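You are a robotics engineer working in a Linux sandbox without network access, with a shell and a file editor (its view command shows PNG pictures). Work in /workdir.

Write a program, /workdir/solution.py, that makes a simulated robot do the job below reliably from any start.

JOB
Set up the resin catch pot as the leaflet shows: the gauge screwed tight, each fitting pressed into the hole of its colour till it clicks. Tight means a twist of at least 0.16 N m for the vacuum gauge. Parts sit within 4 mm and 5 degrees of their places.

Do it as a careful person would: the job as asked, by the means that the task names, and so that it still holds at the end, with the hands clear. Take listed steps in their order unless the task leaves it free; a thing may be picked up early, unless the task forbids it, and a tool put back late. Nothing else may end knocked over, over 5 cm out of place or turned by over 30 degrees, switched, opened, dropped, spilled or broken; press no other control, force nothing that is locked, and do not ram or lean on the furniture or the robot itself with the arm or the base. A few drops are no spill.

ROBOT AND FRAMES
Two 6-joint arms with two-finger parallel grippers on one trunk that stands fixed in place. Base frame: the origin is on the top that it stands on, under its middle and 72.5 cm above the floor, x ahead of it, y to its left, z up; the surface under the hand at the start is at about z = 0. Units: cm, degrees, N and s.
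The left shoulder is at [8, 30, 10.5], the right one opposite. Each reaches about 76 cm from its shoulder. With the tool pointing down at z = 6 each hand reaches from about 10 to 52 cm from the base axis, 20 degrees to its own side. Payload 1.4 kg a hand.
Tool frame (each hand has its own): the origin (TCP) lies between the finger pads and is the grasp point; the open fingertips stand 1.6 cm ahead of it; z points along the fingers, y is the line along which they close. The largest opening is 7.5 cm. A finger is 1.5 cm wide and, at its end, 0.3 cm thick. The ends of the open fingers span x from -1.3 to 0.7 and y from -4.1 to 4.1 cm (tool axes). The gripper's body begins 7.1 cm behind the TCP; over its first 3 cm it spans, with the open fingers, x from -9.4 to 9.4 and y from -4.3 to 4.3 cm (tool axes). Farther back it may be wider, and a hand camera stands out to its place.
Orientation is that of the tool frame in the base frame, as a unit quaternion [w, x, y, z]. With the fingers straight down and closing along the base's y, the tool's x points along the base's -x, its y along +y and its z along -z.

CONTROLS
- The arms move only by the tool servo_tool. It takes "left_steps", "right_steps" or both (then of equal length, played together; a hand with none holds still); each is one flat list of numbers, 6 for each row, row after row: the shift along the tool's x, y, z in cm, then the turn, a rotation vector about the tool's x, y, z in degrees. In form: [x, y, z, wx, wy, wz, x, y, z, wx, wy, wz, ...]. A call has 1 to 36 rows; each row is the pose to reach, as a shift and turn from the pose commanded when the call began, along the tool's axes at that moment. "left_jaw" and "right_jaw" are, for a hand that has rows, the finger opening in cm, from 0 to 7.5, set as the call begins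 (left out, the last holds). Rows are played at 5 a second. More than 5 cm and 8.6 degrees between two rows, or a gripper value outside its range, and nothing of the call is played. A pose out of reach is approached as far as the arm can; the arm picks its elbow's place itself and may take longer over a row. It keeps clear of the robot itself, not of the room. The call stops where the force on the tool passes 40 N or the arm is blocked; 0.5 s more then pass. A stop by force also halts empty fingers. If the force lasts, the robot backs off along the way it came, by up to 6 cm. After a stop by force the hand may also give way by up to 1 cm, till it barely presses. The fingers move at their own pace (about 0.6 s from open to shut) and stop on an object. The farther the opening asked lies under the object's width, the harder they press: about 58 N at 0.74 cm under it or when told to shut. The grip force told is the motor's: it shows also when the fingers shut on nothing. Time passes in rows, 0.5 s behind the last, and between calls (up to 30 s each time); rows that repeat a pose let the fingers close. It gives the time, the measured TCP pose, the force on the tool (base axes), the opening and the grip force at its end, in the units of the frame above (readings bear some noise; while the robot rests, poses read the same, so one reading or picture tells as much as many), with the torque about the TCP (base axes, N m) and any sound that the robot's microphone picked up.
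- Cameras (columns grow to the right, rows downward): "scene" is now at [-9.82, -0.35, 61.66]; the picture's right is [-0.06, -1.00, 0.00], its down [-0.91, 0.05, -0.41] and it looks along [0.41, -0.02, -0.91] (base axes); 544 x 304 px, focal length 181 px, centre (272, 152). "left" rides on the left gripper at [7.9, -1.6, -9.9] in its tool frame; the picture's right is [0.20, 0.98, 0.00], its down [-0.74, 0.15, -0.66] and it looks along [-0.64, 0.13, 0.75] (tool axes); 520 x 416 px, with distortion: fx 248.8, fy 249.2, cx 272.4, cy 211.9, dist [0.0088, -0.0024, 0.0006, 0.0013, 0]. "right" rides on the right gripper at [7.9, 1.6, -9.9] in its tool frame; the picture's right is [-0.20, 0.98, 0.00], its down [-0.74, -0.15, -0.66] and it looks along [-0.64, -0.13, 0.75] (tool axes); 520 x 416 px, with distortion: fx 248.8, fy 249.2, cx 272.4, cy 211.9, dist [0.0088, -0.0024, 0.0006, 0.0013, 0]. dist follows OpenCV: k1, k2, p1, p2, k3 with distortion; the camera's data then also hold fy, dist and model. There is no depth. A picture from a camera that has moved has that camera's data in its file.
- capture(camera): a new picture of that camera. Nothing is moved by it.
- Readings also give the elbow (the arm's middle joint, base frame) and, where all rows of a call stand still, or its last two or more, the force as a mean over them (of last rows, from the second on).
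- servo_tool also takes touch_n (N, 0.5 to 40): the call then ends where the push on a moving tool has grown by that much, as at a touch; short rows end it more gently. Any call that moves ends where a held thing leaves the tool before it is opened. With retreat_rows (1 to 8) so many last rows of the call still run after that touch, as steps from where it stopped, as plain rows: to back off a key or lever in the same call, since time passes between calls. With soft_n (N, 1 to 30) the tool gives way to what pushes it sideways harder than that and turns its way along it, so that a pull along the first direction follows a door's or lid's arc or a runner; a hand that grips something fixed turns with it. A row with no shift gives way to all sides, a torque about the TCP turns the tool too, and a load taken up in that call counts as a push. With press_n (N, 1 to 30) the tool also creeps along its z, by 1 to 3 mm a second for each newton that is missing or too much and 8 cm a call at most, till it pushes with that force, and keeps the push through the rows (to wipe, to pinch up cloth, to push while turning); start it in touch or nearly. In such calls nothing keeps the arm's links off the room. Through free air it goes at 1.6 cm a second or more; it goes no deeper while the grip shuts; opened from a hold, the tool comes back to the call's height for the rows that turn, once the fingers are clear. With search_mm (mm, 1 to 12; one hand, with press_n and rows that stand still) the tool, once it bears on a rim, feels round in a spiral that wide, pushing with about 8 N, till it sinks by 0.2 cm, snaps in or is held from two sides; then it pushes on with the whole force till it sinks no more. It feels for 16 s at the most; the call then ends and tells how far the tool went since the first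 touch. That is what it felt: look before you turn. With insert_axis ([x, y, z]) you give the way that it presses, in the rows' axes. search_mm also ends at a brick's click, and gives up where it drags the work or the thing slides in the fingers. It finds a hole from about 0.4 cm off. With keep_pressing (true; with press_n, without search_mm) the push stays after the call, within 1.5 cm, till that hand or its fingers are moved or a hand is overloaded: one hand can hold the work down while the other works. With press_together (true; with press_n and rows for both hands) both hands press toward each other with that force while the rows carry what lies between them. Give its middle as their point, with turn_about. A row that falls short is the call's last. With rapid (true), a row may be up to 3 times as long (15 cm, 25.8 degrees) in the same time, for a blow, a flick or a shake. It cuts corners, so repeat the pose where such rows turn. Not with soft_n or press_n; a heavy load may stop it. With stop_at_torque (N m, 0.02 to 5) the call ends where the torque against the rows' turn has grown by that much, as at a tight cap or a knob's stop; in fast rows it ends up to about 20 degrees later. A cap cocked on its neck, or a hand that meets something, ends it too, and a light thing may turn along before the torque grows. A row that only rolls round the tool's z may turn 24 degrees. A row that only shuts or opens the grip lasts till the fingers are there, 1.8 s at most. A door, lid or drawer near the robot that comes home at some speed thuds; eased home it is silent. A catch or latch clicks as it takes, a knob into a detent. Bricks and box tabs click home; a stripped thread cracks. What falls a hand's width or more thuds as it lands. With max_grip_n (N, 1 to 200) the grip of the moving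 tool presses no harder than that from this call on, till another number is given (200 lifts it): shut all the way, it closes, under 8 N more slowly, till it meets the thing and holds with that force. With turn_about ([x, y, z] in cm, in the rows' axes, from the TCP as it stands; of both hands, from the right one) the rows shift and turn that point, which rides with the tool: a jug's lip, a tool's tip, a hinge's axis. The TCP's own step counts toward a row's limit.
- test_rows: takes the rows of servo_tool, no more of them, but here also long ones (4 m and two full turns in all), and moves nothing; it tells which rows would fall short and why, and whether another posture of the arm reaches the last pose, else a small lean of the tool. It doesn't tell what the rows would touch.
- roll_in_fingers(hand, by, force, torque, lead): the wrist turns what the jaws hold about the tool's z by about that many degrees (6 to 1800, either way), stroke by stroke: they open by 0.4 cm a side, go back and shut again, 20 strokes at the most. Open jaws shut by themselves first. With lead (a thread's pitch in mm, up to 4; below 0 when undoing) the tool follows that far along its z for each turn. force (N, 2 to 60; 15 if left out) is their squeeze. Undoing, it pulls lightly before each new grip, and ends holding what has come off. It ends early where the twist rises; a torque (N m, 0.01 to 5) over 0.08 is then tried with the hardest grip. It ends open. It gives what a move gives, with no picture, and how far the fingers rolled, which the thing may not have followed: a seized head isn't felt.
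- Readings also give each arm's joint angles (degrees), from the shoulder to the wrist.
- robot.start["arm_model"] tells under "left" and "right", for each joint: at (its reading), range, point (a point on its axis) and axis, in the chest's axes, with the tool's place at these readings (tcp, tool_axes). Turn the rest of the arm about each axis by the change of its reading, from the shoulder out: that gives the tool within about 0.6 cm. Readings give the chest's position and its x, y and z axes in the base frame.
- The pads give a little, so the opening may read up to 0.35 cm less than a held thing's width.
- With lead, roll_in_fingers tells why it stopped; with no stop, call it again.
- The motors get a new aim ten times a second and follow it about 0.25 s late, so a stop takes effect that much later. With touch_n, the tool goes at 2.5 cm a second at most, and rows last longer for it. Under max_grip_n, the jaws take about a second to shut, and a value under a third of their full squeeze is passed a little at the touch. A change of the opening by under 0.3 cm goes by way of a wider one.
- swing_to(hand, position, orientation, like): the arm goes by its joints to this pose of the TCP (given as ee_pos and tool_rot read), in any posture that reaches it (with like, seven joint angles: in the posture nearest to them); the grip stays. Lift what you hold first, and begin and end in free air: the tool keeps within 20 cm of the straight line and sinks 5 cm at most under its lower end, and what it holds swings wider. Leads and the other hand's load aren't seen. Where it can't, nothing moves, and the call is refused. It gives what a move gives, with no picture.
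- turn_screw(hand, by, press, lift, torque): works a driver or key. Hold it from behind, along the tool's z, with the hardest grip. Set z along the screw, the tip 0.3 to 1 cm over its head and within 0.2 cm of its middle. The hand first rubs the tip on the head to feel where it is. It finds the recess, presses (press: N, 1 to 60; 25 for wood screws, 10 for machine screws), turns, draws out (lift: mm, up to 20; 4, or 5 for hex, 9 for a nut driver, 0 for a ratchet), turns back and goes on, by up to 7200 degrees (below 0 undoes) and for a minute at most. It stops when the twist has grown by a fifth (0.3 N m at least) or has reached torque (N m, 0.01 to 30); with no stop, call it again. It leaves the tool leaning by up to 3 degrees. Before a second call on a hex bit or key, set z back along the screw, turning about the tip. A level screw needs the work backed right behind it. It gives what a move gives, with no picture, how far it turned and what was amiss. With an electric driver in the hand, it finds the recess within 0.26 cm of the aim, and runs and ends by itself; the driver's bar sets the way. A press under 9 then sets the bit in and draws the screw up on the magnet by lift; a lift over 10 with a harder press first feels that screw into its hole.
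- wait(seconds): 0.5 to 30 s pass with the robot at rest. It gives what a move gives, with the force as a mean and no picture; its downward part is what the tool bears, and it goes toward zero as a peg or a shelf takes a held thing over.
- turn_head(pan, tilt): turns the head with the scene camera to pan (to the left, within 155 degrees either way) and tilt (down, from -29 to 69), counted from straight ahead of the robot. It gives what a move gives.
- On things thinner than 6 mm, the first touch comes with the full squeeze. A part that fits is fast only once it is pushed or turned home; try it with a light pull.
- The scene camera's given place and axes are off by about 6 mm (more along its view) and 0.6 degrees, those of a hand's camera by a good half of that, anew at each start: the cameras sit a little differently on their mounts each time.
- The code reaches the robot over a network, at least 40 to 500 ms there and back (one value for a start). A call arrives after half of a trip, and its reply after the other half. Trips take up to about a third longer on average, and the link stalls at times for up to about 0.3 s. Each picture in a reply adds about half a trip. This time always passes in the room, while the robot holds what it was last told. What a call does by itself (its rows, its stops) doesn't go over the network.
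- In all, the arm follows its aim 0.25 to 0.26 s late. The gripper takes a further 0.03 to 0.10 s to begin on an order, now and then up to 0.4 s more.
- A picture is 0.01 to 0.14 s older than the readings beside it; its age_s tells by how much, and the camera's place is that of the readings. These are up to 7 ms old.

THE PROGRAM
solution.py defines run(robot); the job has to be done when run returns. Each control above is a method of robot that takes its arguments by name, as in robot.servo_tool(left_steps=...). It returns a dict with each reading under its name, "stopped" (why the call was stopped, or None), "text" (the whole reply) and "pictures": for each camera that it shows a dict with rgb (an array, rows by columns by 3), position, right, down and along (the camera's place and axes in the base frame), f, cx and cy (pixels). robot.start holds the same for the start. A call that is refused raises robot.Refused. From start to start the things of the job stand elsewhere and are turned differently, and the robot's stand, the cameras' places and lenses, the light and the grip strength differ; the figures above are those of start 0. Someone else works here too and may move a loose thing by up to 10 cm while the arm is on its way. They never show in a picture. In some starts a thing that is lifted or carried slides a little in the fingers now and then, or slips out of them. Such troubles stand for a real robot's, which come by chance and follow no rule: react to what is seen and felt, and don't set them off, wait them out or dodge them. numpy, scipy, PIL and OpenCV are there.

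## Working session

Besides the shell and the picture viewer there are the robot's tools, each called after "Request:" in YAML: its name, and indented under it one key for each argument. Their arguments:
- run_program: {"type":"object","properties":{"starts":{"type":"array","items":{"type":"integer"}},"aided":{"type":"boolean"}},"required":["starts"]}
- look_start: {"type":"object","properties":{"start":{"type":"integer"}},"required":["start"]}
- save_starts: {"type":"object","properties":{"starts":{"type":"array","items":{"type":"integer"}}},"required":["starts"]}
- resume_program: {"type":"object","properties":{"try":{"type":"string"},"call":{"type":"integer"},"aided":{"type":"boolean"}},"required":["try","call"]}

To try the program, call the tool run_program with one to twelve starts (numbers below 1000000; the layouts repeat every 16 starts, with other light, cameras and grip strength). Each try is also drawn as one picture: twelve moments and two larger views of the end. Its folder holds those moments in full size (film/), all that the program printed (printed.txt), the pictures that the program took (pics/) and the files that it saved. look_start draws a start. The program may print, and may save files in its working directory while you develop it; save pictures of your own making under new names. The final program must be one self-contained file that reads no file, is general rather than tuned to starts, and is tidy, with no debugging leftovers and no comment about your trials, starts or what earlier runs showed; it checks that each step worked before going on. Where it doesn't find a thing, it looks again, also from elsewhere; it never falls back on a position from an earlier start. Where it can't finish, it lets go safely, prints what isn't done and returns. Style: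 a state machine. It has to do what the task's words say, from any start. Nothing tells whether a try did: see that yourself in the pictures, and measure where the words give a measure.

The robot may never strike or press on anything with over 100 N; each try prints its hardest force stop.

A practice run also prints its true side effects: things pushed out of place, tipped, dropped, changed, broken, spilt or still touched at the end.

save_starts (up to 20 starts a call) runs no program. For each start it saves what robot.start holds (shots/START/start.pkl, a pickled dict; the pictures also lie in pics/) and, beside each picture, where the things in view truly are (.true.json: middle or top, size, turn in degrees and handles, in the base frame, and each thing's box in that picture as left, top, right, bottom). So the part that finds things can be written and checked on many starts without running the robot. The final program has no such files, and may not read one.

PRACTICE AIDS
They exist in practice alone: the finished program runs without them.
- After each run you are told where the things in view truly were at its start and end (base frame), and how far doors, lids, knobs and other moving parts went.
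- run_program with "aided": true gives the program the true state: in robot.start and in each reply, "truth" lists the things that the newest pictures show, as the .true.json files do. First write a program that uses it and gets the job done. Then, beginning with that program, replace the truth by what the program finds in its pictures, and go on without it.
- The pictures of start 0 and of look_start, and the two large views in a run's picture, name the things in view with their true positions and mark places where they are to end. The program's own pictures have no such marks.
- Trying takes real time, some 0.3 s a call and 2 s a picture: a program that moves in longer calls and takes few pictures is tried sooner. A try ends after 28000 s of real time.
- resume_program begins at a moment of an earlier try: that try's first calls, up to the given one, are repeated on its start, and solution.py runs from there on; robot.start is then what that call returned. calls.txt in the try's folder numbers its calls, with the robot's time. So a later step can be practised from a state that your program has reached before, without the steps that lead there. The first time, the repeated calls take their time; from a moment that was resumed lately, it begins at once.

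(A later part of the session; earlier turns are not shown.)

```bash
cd /workdir && cat src/20_arm.py src/30_view.py
```

```text
# ---------------------------------------------------------------- moving an arm

STIFFNESS = np.radians([80.0, 80, 80, 10, 10, 10])      # N m for a degree that a joint trails its aim
FRICTION = np.array([0.53, 0.58, 0.58, 0.2, 0.165, 0.15])       # N m, without load
LOAD_FRICTION = np.array([0.0, 0.17, 0.14, 0.0, 0.0, 0.0])      # as a share of a joint's load
SHOULDER = np.eye(6)[1]
PARKED = np.array([-48.0, -20, 10, -25, 0, 0])
WIDE = 7.5
FINGER_TIP = np.array([0.4, 0.0, 1.6])


def between(stations, step):
    """Joint angles along straight legs through some stations, at most a step apart."""
    legs = [np.linspace(a, b, 2 + int(np.abs(b - a).max() / step))[1:] for a, b in zip(stations, stations[1:])]
    return np.vstack([stations[0]] + legs)


@dataclass
class Load:
    """A held thing and its pose in the tool frame."""
    name: str
    pose: Pose


class Arm:
    """One arm, moved by true poses. Its aim leads each joint by as much as friction holds it back."""

    def __init__(self, robot, side, bench):
        self.robot, self.side, self.bench = robot, side, bench
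        bench.arms.append(self)
        self.base = arm_base(side)
        self.mirror = np.where([1, 0, 0, 0, 1, 1], -SIDE[side], 1.0)      # takes over postures of the right arm
        self.errors = ArmErrors(side)
        self.drive = np.zeros(6)        # the way that each joint last turned
        self.clicked = False
        self.load = None
        self.push = 0.0
        self.q = None
        self.read(robot.start)
        self.target, self.aim, self.aim_known = self.q, self.q, False
        self.told_mount = forward(side, self.q).inverse @ told_pose(robot.start["pictures"][side])

    def note(self, q):
        if self.q is not None:
            self.drive = np.clip(self.drive + (q - self.q) / 0.2, -1, 1)
        self.q = q

    def read(self, reply):
        sign, angles = SIDE[self.side], reply[self.side + "_joint angles"]
        q = np.array([-sign * angles[0], angles[1], angles[3] - 90, angles[4] - 90,
                      sign * (angles[5] - 90), sign * angles[6]])
        place = forward(self.side, q).p
        self.note(q + np.linalg.pinv(jacobian(self.side, q, place)[:3]) @ (reply[self.side + "_ee_pos"] - place))
        self.width = reply[self.side + "_width"]
        self.squeeze = reply[self.side + "_finger_force"]
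        self.force = np.array(reply[self.side + "_wrist_force"])
        self.torque = np.array(reply[self.side + "_wrist_torque"])
        self.clicked |= re.search("heard:.*(snap|click)", reply["text"]) is not None

    @property
    def pose(self):
        return self.errors.tool(self.q, self.drive)

    @property
    def mount(self):
        return self.errors.mount(self.told_mount)

    @property
    def parked(self):
        return np.abs(self.q - PARKED * self.mirror).max() < 6

    def limbs(self, q):
        """Points along the arm's links."""
        hand, joints, _ = chain(self.side, q)
        return between([*joints[1:5], hand.p], 3.0)

    def look(self):
        """Takes a picture; the camera's place in it is also the freshest reading of the joints."""
        picture = self.robot.capture(camera=self.side)["pictures"][self.side]
        now, before = told_pose(picture) @ self.told_mount.inverse, forward(self.side, self.q)
        change = np.r_[now.p - before.p, turn_of(now.R @ before.R.T)]
        self.note(self.q + np.linalg.pinv(jacobian(self.side, self.q, before.p), 0.005) @ change)
        return View(picture, self.bench, self)

    def fix_aim(self):
        """Gives the motors an absolute aim, from which later rows can be counted. Needs free air."""
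        aim = np.clip(self.aim, LOWEST + 2, HIGHEST - 2)
        pose = forward(self.side, aim)
        self.read(self.robot.swing_to(hand=self.side, position=pose.p.tolist(),
                                      orientation=np.roll(Rotation.from_matrix(pose.R).as_quat(), 1).tolist()))
        self.aim, self.aim_known = aim, True

    def play(self, aims, jaw=None, **options):
        """Plays a list of joint aims as rows of servo_tool."""
        rows = [self.aim]
        for aim in np.clip(aims, LOWEST, HIGHEST):
            far, turn = forward(self.side, rows[-1]).gap(forward(self.side, aim))
            rows += list(np.linspace(rows[-1], aim, 2 + int(max(far / 4.6, turn / 8.0)))[1:])
        for first in range(1, len(rows), 36):
            batch = np.array(rows[first:first + 36])
            start, poses = forward(self.side, self.aim), forward(self.side, batch)
            steps = np.hstack([start.local(poses.p), turn_of(start.R.T @ poses.R)])
            arguments = {self.side + "_steps": steps.ravel().tolist(), **options}
            if jaw is not None:
                arguments[self.side + "_jaw"] = float(np.clip(jaw, 0, WIDE))
            reply = self.robot.servo_tool(**arguments)
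            self.read(reply)
            self.aim = batch[-1]
            if reply["stopped"] or "out of reach" in reply["text"]:
                for arm in self.bench.arms:
                    arm.aim, arm.target, arm.aim_known, arm.push = arm.q, arm.q, False, 0.0
                if self.load and "left the tool" in reply["text"]:
                    self.lose_load()
                raise Setback(f"the {self.side} arm was stopped: {reply['stopped'] or 'out of reach'}")

    def lose_load(self):
        """Notes where the held thing was last, and reports it lost."""
        load, self.load = self.load, None
        if load.name not in self.bench.placed:
            self.bench.things[load.name] = self.pose @ load.pose
        raise Lost(load.name)

    def aim_for(self, q, ways, push):
        """The aim at which the joints, with the hand pushing down, are on the verge of turning these ways."""
        true = q + self.errors.joint_errors(q, 0.0, self.errors.values)
        point = forward(self.side, true).at(self.load.pose.p if self.load else FINGER_TIP)
        lifting = (HANDLING[self.load.name].weight if self.load else 0.0) - push
        own, outer = weight_torques(self.side, q), np.degrees(jacobian(self.side, true, point)[2]) * lifting / 100
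        return q + (outer - 0.05 * own + ways * (FRICTION + LOAD_FRICTION * np.abs(outer - own))) / STIFFNESS

    def follow(self, path, push=0.0, **options):
        """Takes the joints along a list of readings, to end pushing down with a force."""
        path = np.vstack([self.q, path])
        ways, aims, busy = np.zeros(6), [], np.ptp(path, axis=0) > 0.15
        for q, step, force in zip(path[1:], np.diff(path, axis=0), np.linspace(self.push, push, len(path))[1:]):
            ways = busy * np.clip(ways + step / 0.1, -1, 1)
            aims.append(self.aim_for(q, ways, force))
        self.target, self.push = path[-1], push
        self.play(aims + aims[-1:], **options)
        self.drive = np.where((path[-1] - path[len(path) // 2]) * ways > 0.6, ways, self.drive)
        _KEEP.setdefault("lag", []).append((self.side, self.q, self.aim, ways, self.q - path[0], True, len(path) - 1, self.load and self.load.name, path[-1], push, len(_REC)))  #DBG

    def path_to(self, goal, speed):
        """Readings along the straight way to a pose, at about speed cm a row and easing in and out."""
        start = self.pose
        far, turn = start.gap(goal)
        count = 1 + int(1.3 * max(far / speed, turn / (2.3 * speed)))
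        even = np.arange(1, count + 1) / count
        path = self.errors.readings_for(start.toward(goal, even - 0.08 * np.sin(2 * np.pi * even)), self.drive)
        if np.isnan(path).any():
            raise Setback(f"the {self.side} arm cannot reach that far")
        last_step = path[-1] - (path[-3] if count > 2 else self.q)
        path[-1] = self.errors.readings_for(goal, np.clip(self.drive + last_step / 0.2, -1, 1))
        return path

    def move(self, goal, speed):
        self.follow(self.path_to(goal, speed))

    def dip(self, depth, push=0.0):
        """Goes down by the shoulder alone, so that friction keeps the other joints, and with them the hand, in line."""
        turn = depth / -jacobian(self.side, self.q, self.pose.p)[2, 1]
        shares = np.linspace(0, 1, 4 + int(abs(depth) / 0.25 + abs(push - self.push) / 4))[1:]
        self.follow(np.where(SHOULDER, self.q, self.target) + np.outer(shares * turn, SHOULDER), push)

    def before_dip(self, pose, depth):
        """The pose from which a dip by some depth ends in the given one."""
        _, places, axes = chain(self.side, self.q)
        return pose.turned(rotation(axes[1] * depth / jacobian(self.side, self.q, pose.p)[2, 1]), places[1])

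    def press(self, force):
        self.dip(0.16, force)

    def relax(self):
        """Takes all push and twist off the hand where it is."""
        self.follow([self.q] * (2 + int(self.push / 6)))

    def lift(self, height):
        """Goes straight up by a height, or as far as the arm can."""
        pose = self.pose
        for part in np.arange(height, 0.4, -0.5):
            q = self.errors.readings_for(pose.shifted(part * UP))
            if joint_room(q) > 0.5 and q[2] > STRETCHED - 4:
                return self.move(pose.shifted(part * UP), 0.4 + part / 5)

    def sweep(self, *stations, **options):
        """Goes briskly through a list of joint readings, all joints evenly."""
        dense = between([self.q, *stations], 1.0)
        poses = forward(self.side, dense)
        turns = norm(turn_of(poses.R[1:] @ poses.R[:-1].transpose(0, 2, 1)), axis=1)
        effort = np.r_[0, np.cumsum(np.maximum(norm(np.diff(poses.p, axis=0), axis=1) / 4.0, turns / 7.2))]
        count = 3 + int(effort[-1])
        pace = np.cumsum(np.minimum(np.minimum(np.arange(count), np.arange(count)[::-1]) + 1, 3))
        reached = np.r_[pace, pace[-1]] / pace[-1] * effort[-1]
        self.follow(np.column_stack([np.interp(reached, effort, joint) for joint in dense.T]), **options)

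    def travel(self, goal, jaw=None):
        """Goes round all that is known to stand in the way, to a pose or to joint readings."""
        q = self.errors.readings_for(goal) if isinstance(goal, Pose) else goal
        if joint_room(q) < 0:
            raise Setback(f"the {self.side} arm cannot reach that far")
        self.sweep(*route(self, q, self.width if jaw is None else max(jaw, self.width)), jaw=jaw)

    def settle(self, goal, point=(0, 0, 0), within=(0.08, 0.08, 0.3), tries=6):
        """Nudges the joints till a point of the tool frame is where it would be in the goal pose; gives the distance left.

        The foot and the elbow move in jerks, so small corrections are left to the other joints.
        """
        weights, urge = np.array([1, 1, 1, 0.05, 0.05, 0.05]), np.zeros(6)
        for left in range(tries, -1, -1):
            pose, self.target = self.pose, self.q
            miss = np.r_[goal.at(point) - pose.at(point), turn_of(goal.R @ pose.R.T)]
            log("settle", miss, self.aim - self.q)  #DBG
            if left == 0 or norm(miss[:3] / within) < 1 and norm(miss[3:]) < 1.6:
                return norm(miss[:3])
            slope = weights[:, None] * jacobian(self.side, self.q, pose.at(point))
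            step = np.ones(6)
            for least in (0.0, [0.3, 0, 0.9, 0, 0, 0.6], 0.09):
                slope = slope * (np.abs(step) >= least)
                step = np.linalg.solve(slope.T @ slope + 1e-4 * np.eye(6), slope.T @ (weights * miss))
            before, ways = self.q, np.sign(step) * (np.abs(step) > 0.05)
            self.follow(before + np.outer([0.3, 0.7, 1.0], ways * (np.maximum(np.abs(step), 0.16) + np.maximum(ways * urge, 0))))
            urge = np.where(ways * (self.q - before) < 0.4 * np.abs(step), urge + 0.2 * ways, 0.0)

    def set_jaw(self, width, grip=200.0):
        self.play([self.aim] * (7 if grip < 200 else 3), jaw=width, max_grip_n=grip)
# ---------------------------------------------------------------- pictures and self-calibration

AREA = ((1.0, 77.0), (-54.0, 48.0))      # where on the table things are looked for: x and y


def told_pose(picture):
    axes = np.column_stack([picture["right"], picture["down"], picture["along"]])
    return Pose(np.array(picture["position"], float), Rotation.from_matrix(axes).as_matrix())


class View:
    """A picture with its camera's pose."""

    def __init__(self, picture, bench, arm=None):
        self.bench = bench
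        self.rgb = np.ascontiguousarray(picture["rgb"], np.uint8)
        self.size = np.array(self.rgb.shape[1::-1])
        self.focal = np.array([picture["f"], picture.get("fy", picture["f"])])
        self.centre = np.array([picture["cx"], picture["cy"]]) - 0.5
        self.dist = np.array(picture.get("dist", np.zeros(5)), float)
        self.pose = told_pose(picture)
        self.side = arm.side if arm else None
        if arm:
            self.q, self.drive, self.width = arm.q, arm.drive, arm.width
            self.place(arm)
        else:
            self.limbs = np.vstack([arm.limbs(arm.q) for arm in bench.arms])

    def place(self, arm):
        self.tool, mount = arm.errors.tool(self.q, self.drive), arm.mount
        self.pose = Pose(self.tool.at(mount.p), self.tool.R @ mount.R)

    def bent(self, flat):
        """What the lens adds to ideal image coordinates."""
        k1, k2, p1, p2, k3 = self.dist
        x, y = flat[..., 0], flat[..., 1]
        r2 = np.minimum(x * x + y * y, 3.0)
        radial = r2 * (k1 + r2 * (k2 + r2 * k3))
        return np.stack([x * radial + 2 * p1 * x * y + p2 * (r2 + 2 * x * x),
                         y * radial + 2 * p2 * x * y + p1 * (r2 + 2 * y * y)], -1)

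    def project(self, points):
        local = self.pose.local(points)
        flat = np.clip(local[..., :2] / np.maximum(local[..., 2:], 1e-3), -8, 8)
        return (flat + self.bent(flat)) * self.focal + self.centre

    def flat(self, pixels):
        seen = (np.asarray(pixels, float) - self.centre) / self.focal
        return seen - self.bent(seen - self.bent(seen))

    def rays(self, pixels):
        flat = self.flat(pixels)
        return unit(np.concatenate([flat, np.ones_like(flat[..., :1])], -1)) @ self.pose.R.T

    def on_level(self, pixels, height):
        """Where the rays of these pixels meet a horizontal plane."""
        rays = self.rays(pixels)
        return self.pose.p + rays * (height - self.pose.p[2]) / np.minimum(rays[..., 2:], -1e-3)

    def scale(self, point):
        """Pixels to the centimetre at a point."""
        return self.focal[0] / norm(point - self.pose.p, axis=-1)

    @cached_property
    def tints(self):
        return tint_masks(self.rgb * self.bench.balance[self.side])

    @cached_property
    def cues(self):
        return colour_cues(self.rgb)

    def hides(self, points, name):
        """Which points of a thing lie behind the camera's own gripper or something else, or before a ring of their own colour."""
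        far = norm(points - self.pose.p, axis=1, keepdims=True)
        rays = ((points - self.pose.p) / far)[:, None]
        before = points[:, None] - rays * np.minimum(np.arange(0.2, 15, 0.3), far)[..., None]
        hidden = ((self.bench.from_things(before, [name], 0.5) < 0.05) | (self.bench.from_fixtures(before) < -0.3)).any(1)
        if name in HOLES and LID in self.bench.placed:
            hole = self.bench.things[LID].at(HOLES[name] + LID_FACE * UP)
            hidden |= norm(self.on_level(self.project(points), hole[2]) - hole, axis=1) < 1.55
        if self.side:
            steps = np.arange(6.5, 20, 0.3)
            inside = in_gripper(self.tool.local(self.pose.p + rays * steps[:, None]), self.width, 0.12)
            hidden |= (inside & (steps < far + 0.3)).any(1)
        else:
            hidden |= (norm(np.cross(rays, self.limbs - self.pose.p), axis=-1) < 7).any(1)
        return hidden

    def frames(self, pixels, margin=2):
        return ((pixels >= margin) & (pixels <= self.size - 1 - margin)).all(-1)


def table_grid(step, height=0.0):
    """Points of the work area at a height, rows along x and columns along y."""
    x, y = np.meshgrid(np.arange(*AREA[0], step), np.arange(*AREA[1], step), indexing="ij")
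    return np.stack([x, y, np.full_like(x, height)], -1)


def sample(image, pixels):
    """Values of an image at a two-dimensional array of pixels."""
    return cv2.remap(image, pixels.astype(np.float32), None, cv2.INTER_LINEAR, borderMode=cv2.BORDER_REPLICATE)


def features(view, table):
    """SIFT features off the dark gripper, as ideal image coordinates and descriptors.

    The faint pattern of the table is searched in a bird's-eye view, where it looks alike from all sides.
    """
    grey = cv2.cvtColor(view.rgb, cv2.COLOR_RGB2GRAY)
    dark = cv2.morphologyEx((grey < 0.45 * np.median(grey)).astype(np.uint8), cv2.MORPH_OPEN, np.ones((7, 7)))
    mask = 1 - cv2.dilate(dark, np.ones((13, 13)))
    if table:
        grid = table_grid(0.16)
        source = view.project(grid)
        mask = sample(mask, source) * view.frames(source, 8) * (norm(grid - view.pose.p, axis=-1) < 2.6 * view.pose.p[2])
        shade = np.log(sample(cv2.GaussianBlur(grey.astype(np.float32), (0, 0), 0.7), source) + 10)
        grey = (128 + 127 * np.tanh(8 * (shade - cv2.GaussianBlur(shade, (0, 0), 10)))).astype(np.uint8)
    sift = cv2.SIFT_create(1500, contrastThreshold=0.008, enable_precise_upscale=True)
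    points = sift.detect(grey, mask)
    if table:
        points = list({point.pt: cv2.KeyPoint(*point.pt, point.size, 0) for point in points}.values())
    points, words = sift.compute(grey, points)
    if len(points) < 2:
        return np.zeros((2, 2)), np.zeros((2, 128), np.float32)
    pixels = np.array([point.pt for point in points])
    return view.flat(sample(source, pixels[None])[0] if table else pixels), np.sqrt(words / (words.sum(1, keepdims=True) + 1))


def matches(flat_a, words_a, flat_b, words_b, table):
    """Index pairs of features that two pictures share."""
    likeness = words_a @ words_b.T
    a, b = np.arange(len(words_a)), likeness.argmax(1)
    best, mutual = likeness[a, b], likeness[a, b] >= likeness.max(0)[b]
    likeness[a, b] = 0
    distinct = 1 - best < (0.7 if table else 0.56) * (1 - likeness.max(1))
    good = mutual & distinct & (norm(flat_a - flat_b[b], axis=1) > 0.012)
    a, b = a[good], b[good]
    least = 8 if table else 16
    if len(a) >= least:
        _, agree = (cv2.findHomography(flat_a[a], flat_b[b], cv2.RANSAC, 0.005) if table else
                    cv2.findEssentialMat(flat_a[a], flat_b[b], np.eye(3), cv2.USAC_MAGSAC, 0.999, 0.004))
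        if agree is not None and agree.sum() >= least:
            return np.column_stack([a, b])[agree[:, 0] > 0]
    return np.zeros((0, 2), int)


def block_rows(blocks, columns, count):
    """A sparse matrix with one block in each block row."""
    shape = (blocks.shape[0] * blocks.shape[1], count * blocks.shape[2])
    return sparse.bsr_matrix((blocks, columns, np.arange(len(blocks) + 1)), shape=shape).tocsr()


class Calibration:
    """Bundle adjustment of the survey pictures, tied to the arms' kinematics and to the table top."""
    PIXEL = 0.0016                                      # spread of a feature, in focal lengths
    HAND_SPREAD = np.array([0.06] * 3 + [0.12] * 3)
    HEAD_SPREAD = np.array([1.0] * 3 + [0.8] * 3)

    def __init__(self, views, arms):
        self.views, self.arms = views, arms
        cameras, flats, kinds, pairs = [], [], [], []
        for table in (False, True):
            found = [features(view, table) for view in views]
            first = len(kinds) + np.cumsum([0] + [len(flat) for flat, _ in found])
            pairs += [matches(*found[a], *found[b], table) + first[[a, b]]
                      for a, b in itertools.combinations(range(len(views)), 2)]
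            cameras.append(np.repeat(np.arange(len(views)), np.diff(first)))
            flats += [flat for flat, _ in found]
            kinds += [table] * len(cameras[-1])
        pairs = np.vstack(pairs)
        graph = sparse.coo_matrix((np.ones(len(pairs)), pairs.T), shape=(len(kinds),) * 2)
        self.track = connected_components(graph, directed=False)[1]
        self.camera, self.flat = np.concatenate(cameras), np.vstack(flats)
        self.points = np.zeros((self.track.max() + 1, 3))
        self.on_table = np.bincount(self.track, kinds) > 0
        self.keep(np.ones(len(self.track), bool), 2)
        self.told = Pose(np.array([view.pose.p for view in views]), np.array([view.pose.R for view in views]))
        self.poses = self.told
        self.values = np.array([arm.errors.values for arm in arms])

    def keep(self, good, least):
        good = good & (np.bincount(self.track[good], minlength=len(self.points))[self.track] >= least)
        kept, self.track = np.unique(self.track[good], return_inverse=True)
        self.camera, self.flat = self.camera[good], self.flat[good]
        self.points, self.on_table = self.points[kept], self.on_table[kept]

    def summed(self, terms):
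        total = np.zeros((len(self.points),) + terms.shape[1:])
        np.add.at(total, self.track, terms)
        return total

    def triangulate(self):
        poses = self.poses[self.camera]
        rays = unit(np.einsum("nij,nj->ni", poses.R, np.column_stack([self.flat, np.ones(len(self.flat))])))
        sideways = np.eye(3) - 0.998 * rays[:, :, None] * rays[:, None]
        self.points = np.linalg.solve(self.summed(sideways), self.summed(sideways @ (poses.p + 40 * rays)[..., None]))[..., 0]

    def pose_misfit(self, values):
        """How far each camera pose is from where the kinematics put it."""
        p, R = self.told.p.copy(), self.told.R.copy()
        for arm, own_values in zip(self.arms, values):
            own = [index for index, view in enumerate(self.views) if view.side == arm.side]
            tool = arm.errors.tool(np.array([self.views[index].q for index in own]),
                                   np.array([self.views[index].drive for index in own]), own_values)
            mount = arm.errors.mount(arm.told_mount, own_values)
            p[own], R[own] = tool.at(mount.p), tool.R @ mount.R
        spread = np.array([self.HAND_SPREAD if view.side else self.HEAD_SPREAD for view in self.views])
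        return (np.hstack([self.poses.p - p, turn_of(self.poses.R @ R.transpose(0, 2, 1))]) / spread).ravel()

    def step(self, tolerance):
        """One Gauss-Newton step; gives each feature's miss in spreads."""
        poses, count = self.poses[self.camera], len(self.points)
        offset, into = self.points[self.track] - poses.p, poses.R.transpose(0, 2, 1)
        local = np.einsum("nij,nj->ni", into, offset)
        depth = np.maximum(local[:, 2:], 1.0)
        miss = (local[:, :2] / depth - self.flat) / self.PIXEL
        weight = 1 / np.sqrt(1 + (miss ** 2).sum(1, keepdims=True) / tolerance ** 2)
        lens = np.concatenate([np.tile(np.eye(2), (len(depth), 1, 1)), -(local[:, :2] / depth)[..., None]], 2)
        slope = (weight / depth / self.PIXEL)[..., None] * lens @ into
        by_pose = block_rows(np.concatenate([-slope, np.radians(slope @ skew(offset))], 2), self.camera, len(self.views))
        by_point = block_rows(slope, self.track, count)
        residual = (weight * miss).ravel()
        firmness = self.summed(slope.transpose(0, 2, 1) @ slope) + 0.005 * np.eye(3)
        self.point_spread = np.sqrt(np.trace(np.linalg.inv(firmness), axis1=1, axis2=2))
        z = self.points[:, 2]
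        table_pull = self.on_table / ((0.06 * tolerance) ** 2 + z ** 2)
        firmness[:, 2, 2] += table_pull
        point_pull = by_point.T @ residual + np.outer(table_pull * z, UP).ravel()
        give = block_rows(np.linalg.inv(firmness), np.arange(count), count)
        coupling = by_pose.T @ by_point

        misfit = self.pose_misfit(self.values)
        nudges = 0.01 * np.eye(self.values.size).reshape((-1,) + self.values.shape)
        spread = np.ravel([self.HAND_SPREAD if view.side else self.HEAD_SPREAD for view in self.views])
        tie = np.column_stack([np.diag(1 / spread)] + [(self.pose_misfit(self.values + n) - misfit) / 0.01 for n in nudges])
        prior = np.tile(ArmErrors.SPREAD.ravel() ** -2, len(self.arms))
        matrix = tie.T @ tie + np.diag(np.r_[np.zeros(len(spread)), prior])
        matrix[:len(spread), :len(spread)] += (by_pose.T @ by_pose - coupling @ give @ coupling.T).toarray()
        pull = tie.T @ misfit + np.r_[by_pose.T @ residual - coupling @ (give @ point_pull),
                                      prior * (self.values - ArmErrors.EXPECTED).ravel()]
        pose_step, value_step = np.split(-np.linalg.solve(matrix, pull), [len(spread)])
        point_step = -(give @ (point_pull + coupling.T @ pose_step)).reshape(-1, 3)
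        pose_step = pose_step.reshape(-1, 6)
        self.poses = Pose(self.poses.p + pose_step[:, :3], rotation(pose_step[:, 3:]) @ self.poses.R)
        self.points = self.points + point_step / np.maximum(1, norm(point_step, axis=1, keepdims=True) / 8)
        self.values = self.values + value_step.reshape(self.values.shape)
        self.dbg = (int(self.on_table.sum()), np.percentile(z[self.on_table], [10, 50, 90]), misfit.reshape(-1, 6).std(0), int(np.bincount(self.camera, minlength=len(self.views)).min()), len(miss))  #DBG
        return norm(miss, axis=1)

    def solve(self):
        """Corrects the arms and the views; gives the points of the room that were seen well."""
        for tolerance in (30, 8, 3):
            self.triangulate()
            for _ in range(6):
                miss = self.step(tolerance)
        self.keep(miss < 5, 2)
        for _ in range(8):
            miss = self.step(1.2)
        self.keep(miss < 2.5, 3)
        self.step(1.2)
        for arm, values in zip(self.arms, self.values):
            arm.errors.values = values
        for index, view in enumerate(self.views):
            view.pose = self.poses[index]
        log("calibration", self.dbg, "\n", self.values.reshape(2, -1))  #DBG
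        return self.points[self.point_spread < 0.5]
```

```bash
cd /workdir && cat src/40_shapes.py src/50_find.py
```

```text
# ---------------------------------------------------------------- the things and how they look

RED, BLUE, YELLOW, DARK, ANY = range(5)      # colour cues; ANY stands for an edge of any kind


def colour_cues(rgb):
    """Pictures that rise by about one where a thing of that kind stands before the bench, then log and plain colours."""
    rgb = cv2.GaussianBlur(rgb.astype(np.float32), (0, 0), 0.7)
    red, green, blue = np.moveaxis(rgb, -1, 0)
    mean = rgb.mean(-1) + 12
    return [(red - np.maximum(green, blue)) / mean, (blue - (red + green) / 2) / mean * 1.5,
            (np.minimum(red, green) - blue) / mean, -blue / np.percentile(blue, 70),
            2 * np.log(rgb + 20), rgb]


FINGER_Z = np.array([-6.7, -5.0, -4.0, -3.0, -1.0, 0.0, 1.0, 1.6])
FINGER_BACK = np.array([-9.4, -9.4, -6.7, -5.0, -2.9, -1.8, -0.8, -0.2])
FINGER_THICK = np.array([2.4, 2.2, 1.85, 1.5, 0.95, 0.55, 0.35, 0.25])
FINGER_FRONT = 0.7


def in_gripper(points, width, margin):
    """Which points of the tool frame lie within a margin of the fingers or their rails."""
    x, y, z = points[..., 0], np.abs(points[..., 1]) - width / 2, points[..., 2]
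    finger = ((z < FINGER_Z[-1] + margin) & (x > np.interp(z, FINGER_Z, FINGER_BACK) - 1.4 * margin)
              & (y > -margin) & (y < np.interp(z, FINGER_Z, FINGER_THICK) + margin))
    rails = (z < -5.4 + margin) & (y < max(2.4, 4.5 - width / 2) + margin)
    return (finger | rails) & (x < FINGER_FRONT + margin) & (x > FINGER_BACK[0] - margin) & (z > -12)


class Shape:
    """A round thing: its profile of (radius, height) corners and the edges by which it is seen.

    core is the height of its bulk; outline names the cue of its silhouette; a circle is
    (radius, centre, cue, sign), the sign being positive where the cue is higher inside the circle.
    """
    CELL = 0.025

    def __init__(self, profile, core, outline, circles=()):
        self.profile, self.core, self.outline, self.circles = np.array(profile, float), core * UP, outline, circles
        self.radius, self.height = self.profile.max(0)
        self.middle = self.height / 2 * UP
        self.hull = np.vstack([radius * spokes(radius)[::5] + height * UP for radius, height in self.profile])
        corners = np.where(self.profile[:, :1] > 0, self.profile, self.profile - [1, 0]) + [0, 1]
        solid = np.zeros((int((self.height + 2) / self.CELL), int((self.radius + 1) / self.CELL)), np.uint8)
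        cv2.fillPoly(solid, [np.round(corners / self.CELL).astype(np.int32)], 1)
        self.field = (ndimage.distance_transform_edt(1 - solid) - ndimage.distance_transform_edt(solid)) * self.CELL

    def distance(self, local):
        """Signed distance of points of its own frame from its surface."""
        place = np.stack([local[..., 2] + 1, norm(local[..., :2], axis=-1)], -1) / self.CELL
        inside = np.clip(place, 0, np.array(self.field.shape) - 1)
        cell = np.round(inside).astype(int)
        return self.field[cell[..., 0], cell[..., 1]] + norm(place - inside, axis=-1) * self.CELL

    def rest(self, spot, tilt=0.0, yaw=0.0):
        """Its pose when it rests with its core over a spot, its axis leaning by tilt toward the heading yaw."""
        axes = rot_z(yaw) @ rot_y(tilt)
        return Pose(spot - axes @ self.core * [1, 1, 0] - (self.profile @ axes[2, ::2]).min() * UP, axes)

    def blocks(self, points, rays):
        """Which rays, from points of its own frame, run into it."""
        reach = np.hypot(2 * self.radius, self.height)
        steps = np.r_[0.1, 0.2, np.arange(0.35, reach, max(0.15, reach / 60))]
        return (self.distance(points[:, None] + rays[:, None] * steps[:, None]) < -0.055).any(1)

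    def silhouette(self, eye):
        """Points, tangents and outward normals of its outline, seen from a place in its own frame."""
        sides = np.roll(self.profile, -1, 0) - self.profile
        normals = unit(sides[:, ::-1] * [1, -1])
        found = []
        for corner, side, normal, before in zip(self.profile, sides, normals, np.roll(normals, 1, 0)):
            if corner[0] > 0:
                out, bisector = spokes(corner[0]), unit(normal + before)
                found.append((corner[0] * out + corner[1] * UP, np.cross(UP, out), bisector[0] * out + bisector[1] * UP))
            cosine = (normal @ corner - normal[1] * eye[2]) / (normal[0] * norm(eye[:2]) + 1e-9)
            if normal[0] > 0.5 and abs(cosine) < 1:
                count = int(norm(side) / (0.16 * np.sqrt(self.radius))) + 1
                along = corner + np.outer((np.arange(count) + 0.5) / count, side)
                for out in level(heading(eye) + np.degrees(np.arccos(cosine)) * np.array([-1, 1])):
                    plane = np.array([out, UP])
                    found.append((along @ plane, np.tile(unit(side) @ plane, (count, 1)), np.tile(normal @ plane, (count, 1))))
        points, tangents, outward = (np.vstack(part) for part in zip(*found))
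        rays = unit(eye - points)
        edge = ~self.blocks(points, rays) & ~self.blocks(points, -rays)
        return points[edge], tangents[edge], outward[edge]

    def edges(self, view, pose):
        """What a view should show of it: points (own frame), picture directions in which the cue falls, cues."""
        eye = pose.local(view.pose.p)
        points, tangents, outward = self.silhouette(eye)
        found = [(points, tangents, outward, np.full(len(points), self.outline))]
        for radius, centre, cue, sign in self.circles:
            out = spokes(radius)
            out = out[~self.blocks(centre + radius * out, unit(eye - centre - radius * out))]
            found.append((centre + radius * out, np.cross(UP, out), sign * out, np.full(len(out), cue)))
        points, tangents, outward, cues = (np.concatenate(part) for part in zip(*found))
        world = pose.p + points @ pose.R.T
        pixels = view.project(world)
        normals = unit(view.project(world + 0.02 * tangents @ pose.R.T) - pixels)[:, ::-1] * [1, -1]
        normals *= np.sign((normals * (view.project(world + 0.02 * outward @ pose.R.T) - pixels)).sum(1, keepdims=True))
        seen = view.frames(pixels, 3) & ~view.hides(world, NAMES[self])
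        return points[seen], normals[seen], cues[seen]


def spokes(radius):
    return level(np.linspace(0, 360, int(40 * np.sqrt(radius)), endpoint=False))


POT, CUP, SEAL, LID = "catch pot", "liner cup", "rim seal", "pot lid"
GAUGE, VALVE, RED_TAIL, BLUE_TAIL = "vacuum gauge", "bleed valve", "red hose tail", "blue hose tail"
POT_FLOOR, POT_RIM = 0.75, 8.45
LID_FACE, BOSS_TOP = 1.75, 3.25
HOLES = {VALVE: 4.8 * level(0.0), RED_TAIL: 4.8 * level(100.0), BLUE_TAIL: 4.8 * level(-100.0)}
HOLE_CUES = {VALVE: YELLOW, RED_TAIL: RED, BLUE_TAIL: BLUE}
TAIL_PROFILE = [(0, 0), (0.4, 0), (0.47, 0.1), (0.47, 1.1), (1.0, 1.1), (1.0, 2.38), (0.53, 2.42), (0.53, 3.85), (0.42, 4.5), (0, 4.5)]
SHAPES = {
    POT: Shape([(0, 0), (7.47, 0), (7.47, POT_FLOOR), (6.48, POT_FLOOR), (6.48, POT_RIM), (6.2, POT_RIM), (6.2, POT_FLOOR),
                (2.85, POT_FLOOR), (2.85, 1.8), (2.48, 1.8), (2.48, POT_FLOOR), (0, POT_FLOOR)], 0.0, ANY,
               [(6.2, POT_RIM * UP, ANY, 1), (6.5, POT_RIM * UP, ANY, 1), (2.48, 1.8 * UP, ANY, 1),
                (2.48, POT_FLOOR * UP, ANY, 1), (6.2, POT_FLOOR * UP, ANY, 1)]),
    CUP: Shape([(0, 0), (2.2, 0), (2.78, 6.38), (2.87, 6.38), (2.87, 6.57), (2.74, 6.65), (0, 6.65)], 3.8, ANY,
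               [(2.74, 6.65 * UP, ANY, 1)]),
    SEAL: Shape([(6.7, 0), (7.12, 0), (7.12, 1.35), (5.98, 1.35), (5.98, 0.8), (6.7, 0.8)], 0.0, RED),
    LID: Shape([(0, 0), (5.7, 0), (5.7, 0.7), (7.37, 0.7), (7.37, LID_FACE), (1.3, LID_FACE), (1.3, BOSS_TOP), (0, BOSS_TOP)], 0.0, ANY,
               [(radius, HOLES[name] + LID_FACE * UP, cue, sign)
                for name, cue in HOLE_CUES.items() for radius, sign in ((1.45, 1), (0.78, -1))]
               + [(1.3, BOSS_TOP * UP, DARK, 1), (1.3, LID_FACE * UP, DARK, 1), (0.62, BOSS_TOP * UP, ANY, 1)]),
    GAUGE: Shape([(0, 0), (0.5, 0), (0.6, 0.1), (0.6, 1.3), (0.87, 1.3), (0.87, 2.87), (2.19, 2.87), (2.19, 4.72), (1.95, 4.8), (0, 4.8)],
                 3.8, DARK, [(1.95, 4.8 * UP, DARK, -1)]),
    VALVE: Shape([(0, 0), (0.4, 0), (0.48, 0.1), (0.48, 1.0), (0.77, 1.0), (0.77, 2.15), (1.11, 2.15), (1.11, 3.5), (0, 3.5)],
                 2.5, YELLOW),
    RED_TAIL: Shape(TAIL_PROFILE, 1.7, RED),
    BLUE_TAIL: Shape(TAIL_PROFILE, 1.7, BLUE),
}
SEATS = {CUP: (POT, 0.85 * UP), SEAL: (POT, 7.63 * UP), LID: (SEAL, 0.75 * UP), GAUGE: (LID, 2.65 * UP),
         **{name: (LID, hole + 0.6 * UP) for name, hole in HOLES.items()}}      # what each part sits on, and where
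NAMES = {shape: name for name, shape in SHAPES.items()}


# ---------------------------------------------------------------- fitting a thing's pose to pictures

def best_peaks(strength, offsets, worth):
    """For each row the place and height of the peak that is worth most."""
    before, middle, after = strength[:, :-2], strength[:, 1:-1], strength[:, 2:]
    peaks = middle * (middle >= before) * (middle > after)
    best = np.arange(len(peaks)), worth(peaks).argmax(1)
    fine = 0.25 * (after - before)[best] / np.maximum((2 * middle - before - after)[best], 1e-6)
    return offsets[best[1]] + np.clip(fine, -0.25, 0.25), peaks[best]


def nearest_edges(view, pixels, normals, cues, reach):
    """For each pixel the offset, along its normal, of the best edge within reach, and that edge's strength.

    Colour bleeds in the pictures, so an edge is found by its cue but placed by the plain values.
    """
    steps = np.arange(-reach - 1, reach + 1.1, 0.5)
    line, offsets = pixels[:, None] + normals[:, None] * steps[:, None], steps[2:-2]
    strength = np.zeros((len(pixels), len(steps) - 2))
    for cue in np.unique(cues):
        values = sample(view.cues[cue], line[cues == cue])
        fall = values[:, :-2] - values[:, 2:]
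        strength[cues == cue] = norm(fall, axis=2) if cue == ANY else np.maximum(fall, 0)
    rough, found = best_peaks(strength, offsets, lambda peaks: peaks / (peaks + 0.25) * np.exp(-0.6 * (offsets / reach) ** 2))
    values = sample(view.cues[-1], line)
    sharp, contrast = best_peaks(norm(values[:, :-2] - values[:, 2:], axis=2), offsets,
                                 lambda peaks: peaks * (np.abs(offsets - rough[:, None]) < 1.5))
    return np.where(contrast > 5, sharp, rough), found


def firmness(shift, turn, axes=np.eye(3)):
    """The weight of a prior pose that is good to these spreads (cm, degrees) along some axes."""
    matrix = np.zeros((6, 6))
    matrix[:3, :3] = axes @ np.diag(np.broadcast_to(shift, 3) ** -2.0) @ axes.T
    matrix[3:, 3:] = axes @ np.diag(np.broadcast_to(turn, 3) ** -2.0) @ axes.T
    return matrix


ON_ITS_AXIS = firmness((0.03, 0.03, 0.5), (0.3, 0.3, 0.01))


def resting(name, pose, shift):
    """The weight of a prior pose for a thing that can only slide and turn on its support."""
    can_turn = name == LID or abs(pose.R[2, 2]) < 0.9
    return firmness((shift, shift, 0.06), (0.1, 0.1, 25 if can_turn else 0.01))


def pinched(name, tool, pose):
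    """The weight of a prior pose for a thing that can only slide down between the fingers and swivel in them."""
    closing, to_pads = np.outer(tool.R[:, 1], tool.R[:, 1]), np.eye(6)
    to_pads[:3, 3:] = -np.radians(skew(tool.at([0, 0, 0.5]) - pose.p))
    doubt = block_diag(0.02 ** 2 * np.eye(3) + 0.15 ** 2 * np.outer(UP, UP) + 0.05 ** 2 * closing,
                       0.3 ** 2 * np.eye(3) + (name == LID) * 3.0 ** 2 * np.outer(UP, UP) + 0.6 ** 2 * closing)
    return to_pads.T @ np.linalg.inv(doubt) @ to_pads


def fit_pose(shape, views, prior, weight, reach=0.6, start=None, squash=np.eye(3)):
    """Moves a thing till its edges lie on those of the views; gives the pose and, by view, the share of edges found.

    The first view is the reference: the others may be off by a small shift. Blur may make the
    thing look a little larger or smaller in each. The share is NaN where the thing is not in sight.
    """
    pose, slips, shares = start or prior, np.zeros((len(views), 3)), np.full(len(views), np.nan)
    for stage, part in enumerate((1.0, 1.0, 0.6, 0.4, 0.25, 0.15, 0.0, 0.0)):
        if stage % 3 == 0:
            edges = [shape.edges(view, pose) for view in views]
        size = 6 + 3 * len(views)
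        matrix, pull = np.zeros((size, size)), np.zeros(size)
        matrix[:6, :6], pull[:6] = weight, weight @ np.r_[prior.p - pose.p, turn_of(prior.R @ pose.R.T)]
        for index, (view, (points, normals, cues)) in enumerate(zip(views, edges)):
            scale, own = view.scale(pose.at(shape.middle)), slice(6 + 3 * index, 9 + 3 * index)
            matrix[own, own] = np.diag(np.array(2 * [0.4 + 0.07 * scale if index else 0.01] + [0.6]) ** -2)
            pull[own] = -matrix[own, own] @ slips[index]
            shares[index] = np.nan
            if len(points) < 16:
                continue
            levers = (points - shape.middle) @ pose.R.T @ squash + pose.R @ shape.middle
            pixels = view.project(pose.p + levers)
            by_shift = np.column_stack([(normals * (view.project(pose.p + levers + nudge) - pixels)).sum(1) / 0.01
                                        for nudge in 0.01 * np.eye(3)])
            slope = np.zeros((len(points), size))
            slope[:, :6] = np.hstack([by_shift, np.radians(np.cross(levers, by_shift))])
            outward = pixels - pixels.mean(0)
            slope[:, own] = np.column_stack([normals, (normals * outward).sum(1) / norm(outward, axis=1).mean()])
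            span = max(2.0, np.round(reach * part * scale))
            miss, strength = nearest_edges(view, pixels + (slope[:, own] @ slips[index])[:, None] * normals, normals, cues, span)
            trust = min(1.0, scale / 12) * strength / (strength + 0.08) / (1 + (miss / (0.3 * span)) ** 2) / 0.6 ** 2
            matrix += slope.T @ (trust[:, None] * slope)
            pull += slope.T @ (trust * miss)
            shares[index] = np.mean(np.minimum(strength / 0.07, 1) ** 2 / (1 + (miss / (0.7 + 0.03 * scale)) ** 4))
        step = np.linalg.solve(matrix, pull)
        pose, slips = Pose(pose.p + step[:3], rotation(step[3:6]) @ pose.R), slips + step[6:].reshape(-1, 3)
    return pose, shares
# ---------------------------------------------------------------- finding things

def tint_masks(rgb):
    """For each colour by which a thing is spotted, how well each pixel shows it (0 to 255)."""
    hue, saturation, value = cv2.split(cv2.cvtColor(cv2.GaussianBlur(rgb.astype(np.float32), (0, 0), 0.6), cv2.COLOR_RGB2HSV))
    light = value / np.percentile(value, 60)

    def rising(values, low, high):
        return np.clip((values - low) / (high - low), 0, 1)

    def hued(middle, spread, least):
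        return (rising(np.abs(wrapped(hue - middle)), 1.5 * spread, spread) * rising(saturation, 0.6 * least, least)
                * rising(light, 0.15, 0.3))

    shade = np.log(value + 20)
    masks = {"red": hued(4, 11, 0.5), "blue": hued(221, 9, 0.58), "yellow": hued(49, 7, 0.5),
             "paper": hued(46, 20, 0.11) * rising(saturation, 0.42, 0.33),
             "black": rising(light, 0.6, 0.4),
             "black or white": rising(light, 0.55, 0.4) + rising(light, 1.15, 1.35) * rising(saturation, 0.16, 0.1),
             "edge": rising(np.hypot(cv2.Sobel(shade, -1, 1, 0), cv2.Sobel(shade, -1, 0, 1)), 0.1, 0.5),
             "bare": (np.maximum(hued(205, 30, 0.01), rising(saturation, 0.1, 0.06)) * rising(saturation, 0.5, 0.4)
                      * rising(light, 0.4, 0.55))}
    return {name: (255 * mask).astype(np.uint8) for name, mask in masks.items()}


def ring(tint, radius, height, weight):
    """Marks (tint, offset from the thing's core, weight) spread round a circle."""
    count = int(4 + 4 * radius)
    return [(tint, radius * level(360.0 * index / count) + height * UP, weight / count) for index in range(count)]


MARKS = {
    POT: (ring("edge", 6.3, POT_RIM, 1.0) + ring("edge", 2.5, 1.3, 0.4) + ring("edge", 4.8, POT_RIM, -0.6)
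          + ring("edge", 8.2, POT_RIM, -0.4) + ring("red", 6.3, POT_RIM, -1.5)),
    LID: [(tint, HOLES[name] + point, 0.4 * weight) for name, colour in ((VALVE, "yellow"), (RED_TAIL, "red"), (BLUE_TAIL, "blue"))
          for tint, point, weight in ring(colour, 1.05, LID_FACE, 1.0) + ring(colour, 2.4, LID_FACE, -1.5)]
         + ring("edge", 1.2, 2.5, 0.3) + ring("red", 6.8, LID_FACE, -1.0),
    SEAL: ring("red", 6.55, 1.1, 1.0) + ring("red", 4.5, 1.1, -1.0),
    CUP: ring("paper", 1.7, 0.0, 1.0) + ring("paper", 5.0, 0.0, -0.8),
    GAUGE: (ring("black", 1.8, -0.5, 0.6) + ring("black or white", 1.2, 0.0, 0.8) + ring("bare", 1.5, 0.0, -0.2)
            + ring("black", 4.2, 0.0, -1.2) + ring("black or white", 4.2, 0.0, -0.6)),
    VALVE: ring("yellow", 0.5, 0.0, 1.0) + ring("yellow", 3.0, 0.0, -2.0),
    RED_TAIL: ring("red", 0.5, 0.0, 1.0) + ring("red", 3.3, 0.0, -2.0),
    BLUE_TAIL: ring("blue", 0.5, 0.0, 1.0) + ring("blue", 3.3, 0.0, -2.0),
}
FINE = 0.35         # step of the grid on which things are spotted
REST_TILTS = {POT: [0], LID: [0], SEAL: [0], CUP: [0, 84.3, 180], GAUGE: [0, 60, 90, 180], VALVE: [0, 73, 90, 180],
              RED_TAIL: [0, 90, 180], BLUE_TAIL: [0, 90, 180]}


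def mark_scores(name, views, cores):
    """For a grid of places how well the views show a thing's marks with its core there, and its best yaw."""
    plans = {}
    for tint, rise in {(tint, point[2]) for tint, point, _ in MARKS[name]}:
        total, count = 0.0, 1e-3
        for view in views:
            pixels = view.project(cores + rise * UP)
            framed = view.frames(pixels)
            total, count = total + framed * (sample(view.tints[tint], pixels) / 255), count + framed
        plans[tint, rise] = cv2.GaussianBlur((total / count).astype(np.float32), (0, 0), 0.7)
    yaws = np.arange(0.0, 360, 10 if name == LID else 360)
    scores = np.array([sum(weight * np.roll(plans[tint, point[2]], np.round(-(rot_z(yaw) @ point)[:2] / FINE).astype(int), (0, 1))
                           for tint, point, weight in MARKS[name]) for yaw in yaws])
    return scores.max(0), yaws[scores.argmax(0)]


def guesses(name, views, grid, allowed):
    """Yields, for the likeliest spots of a grid first, the ways in which a thing may rest there."""
    shape = SHAPES[name]
    maps = {tilt: mark_scores(name, views, grid + shape.rest(0 * UP, tilt).at(shape.core)) for tilt in REST_TILTS[name]}
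    best = np.max([scores for scores, _ in maps.values()], 0) * allowed
    while best.max() > 0.12:
        near, poses = norm(grid - grid.reshape(-1, 3)[best.argmax()], axis=-1) < 3, []
        for tilt, (scores, yaws) in maps.items():
            peak = scores[near].argmax()
            poses += [shape.rest(grid[near][peak], tilt, yaw)
                      for yaw in (np.arange(0.0, 360, 45) if 0 < tilt < 180 else [yaws[near][peak]])]
        best[near] = 0
        yield poses


def best_views(name, pose, views, count):
    """The views that show a thing largest and most wholly."""
    shape = SHAPES[name]
    points = pose.at(shape.middle) + shape.radius * np.vstack([level(np.arange(0.0, 360, 45)), 0 * UP])
    worth = [view.scale(points[-1]) * np.mean(view.frames(view.project(points), 6) & ~view.hides(points, name)) ** 2 for view in views]
    return [views[index] for index in np.argsort(worth)[::-1][:count] if worth[index] > 0]


def overall(shares, views, pose):
    """One share for all views, in which the sharper ones count more."""
    weights = np.array([view.scale(pose.p) for view in views]) * ~np.isnan(shares)
    return np.nansum(weights * shares) / (weights.sum() + 1e-6)


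def identify(name, starts, views):
    """Tries several resting poses of a thing; gives the best one, fitted, and its share of edges."""
    shape, fits = SHAPES[name], []
    for start in starts:
        pose, shares = fit_pose(shape, views, start, resting(name, start, 2.0), min(shape.radius, 1.5))
        fits.append((pose, overall(shares, views, pose)))
        if fits[0][1] > 0.85 and max(view.scale(pose.p) for view in views) > 7:
            break
    pose = max(fits, key=lambda fit: fit[1] + 0.04 * (fit[0].R[2, 2] > 0.9))[0]
    pose, shares = fit_pose(shape, views, pose, resting(name, pose, 2.0), 0.4)
    if name != POT and len(views) > 1 and overall(shares, views, pose) < 0.72:
        propped, better = fit_pose(shape, views, pose, firmness(1.0, 15), min(shape.radius, 2.0))
        if overall(better, views, propped) > max(overall(shares, views, pose) + 0.12, 0.7):
            pose, shares = propped, better
    log("identify", name, pose.at(shape.middle), pose.R[:, 2], shares, np.sort([fit[1] for fit in fits])[-3:])  #DBG
    return pose, overall(shares, views, pose)


def label_heading(pot, views):
    """The way that the pot's label faces: it is 70 degrees of wall that are paler than above and below."""
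    out, votes, weights = level(np.arange(360.0)), 0.0, 30.0
    wall = pot.p + 6.5 * out + np.r_[2.3, 6.7, np.arange(3.1, 6, 0.1)][:, None, None] * UP
    for view in views:
        pixels = view.project(wall)
        shade = np.log(sample(view.rgb, pixels)[..., 0] + 10.0)
        facing = np.maximum((unit(view.pose.p - wall[15]) * out).sum(1), 0)
        weight = (facing * view.scale(pot.p)) ** 4 * view.frames(pixels).all(0) * ~view.hides(wall[0], POT) * ~view.hides(wall[1], POT)
        votes += weight * np.clip((np.percentile(shade[2:], 85, 0) - shade[:2].max(0)) / 0.08 - 1, -1, 1)
        weights += weight
    return float(ndimage.uniform_filter1d(votes / weights, 71, mode="wrap").argmax())
```

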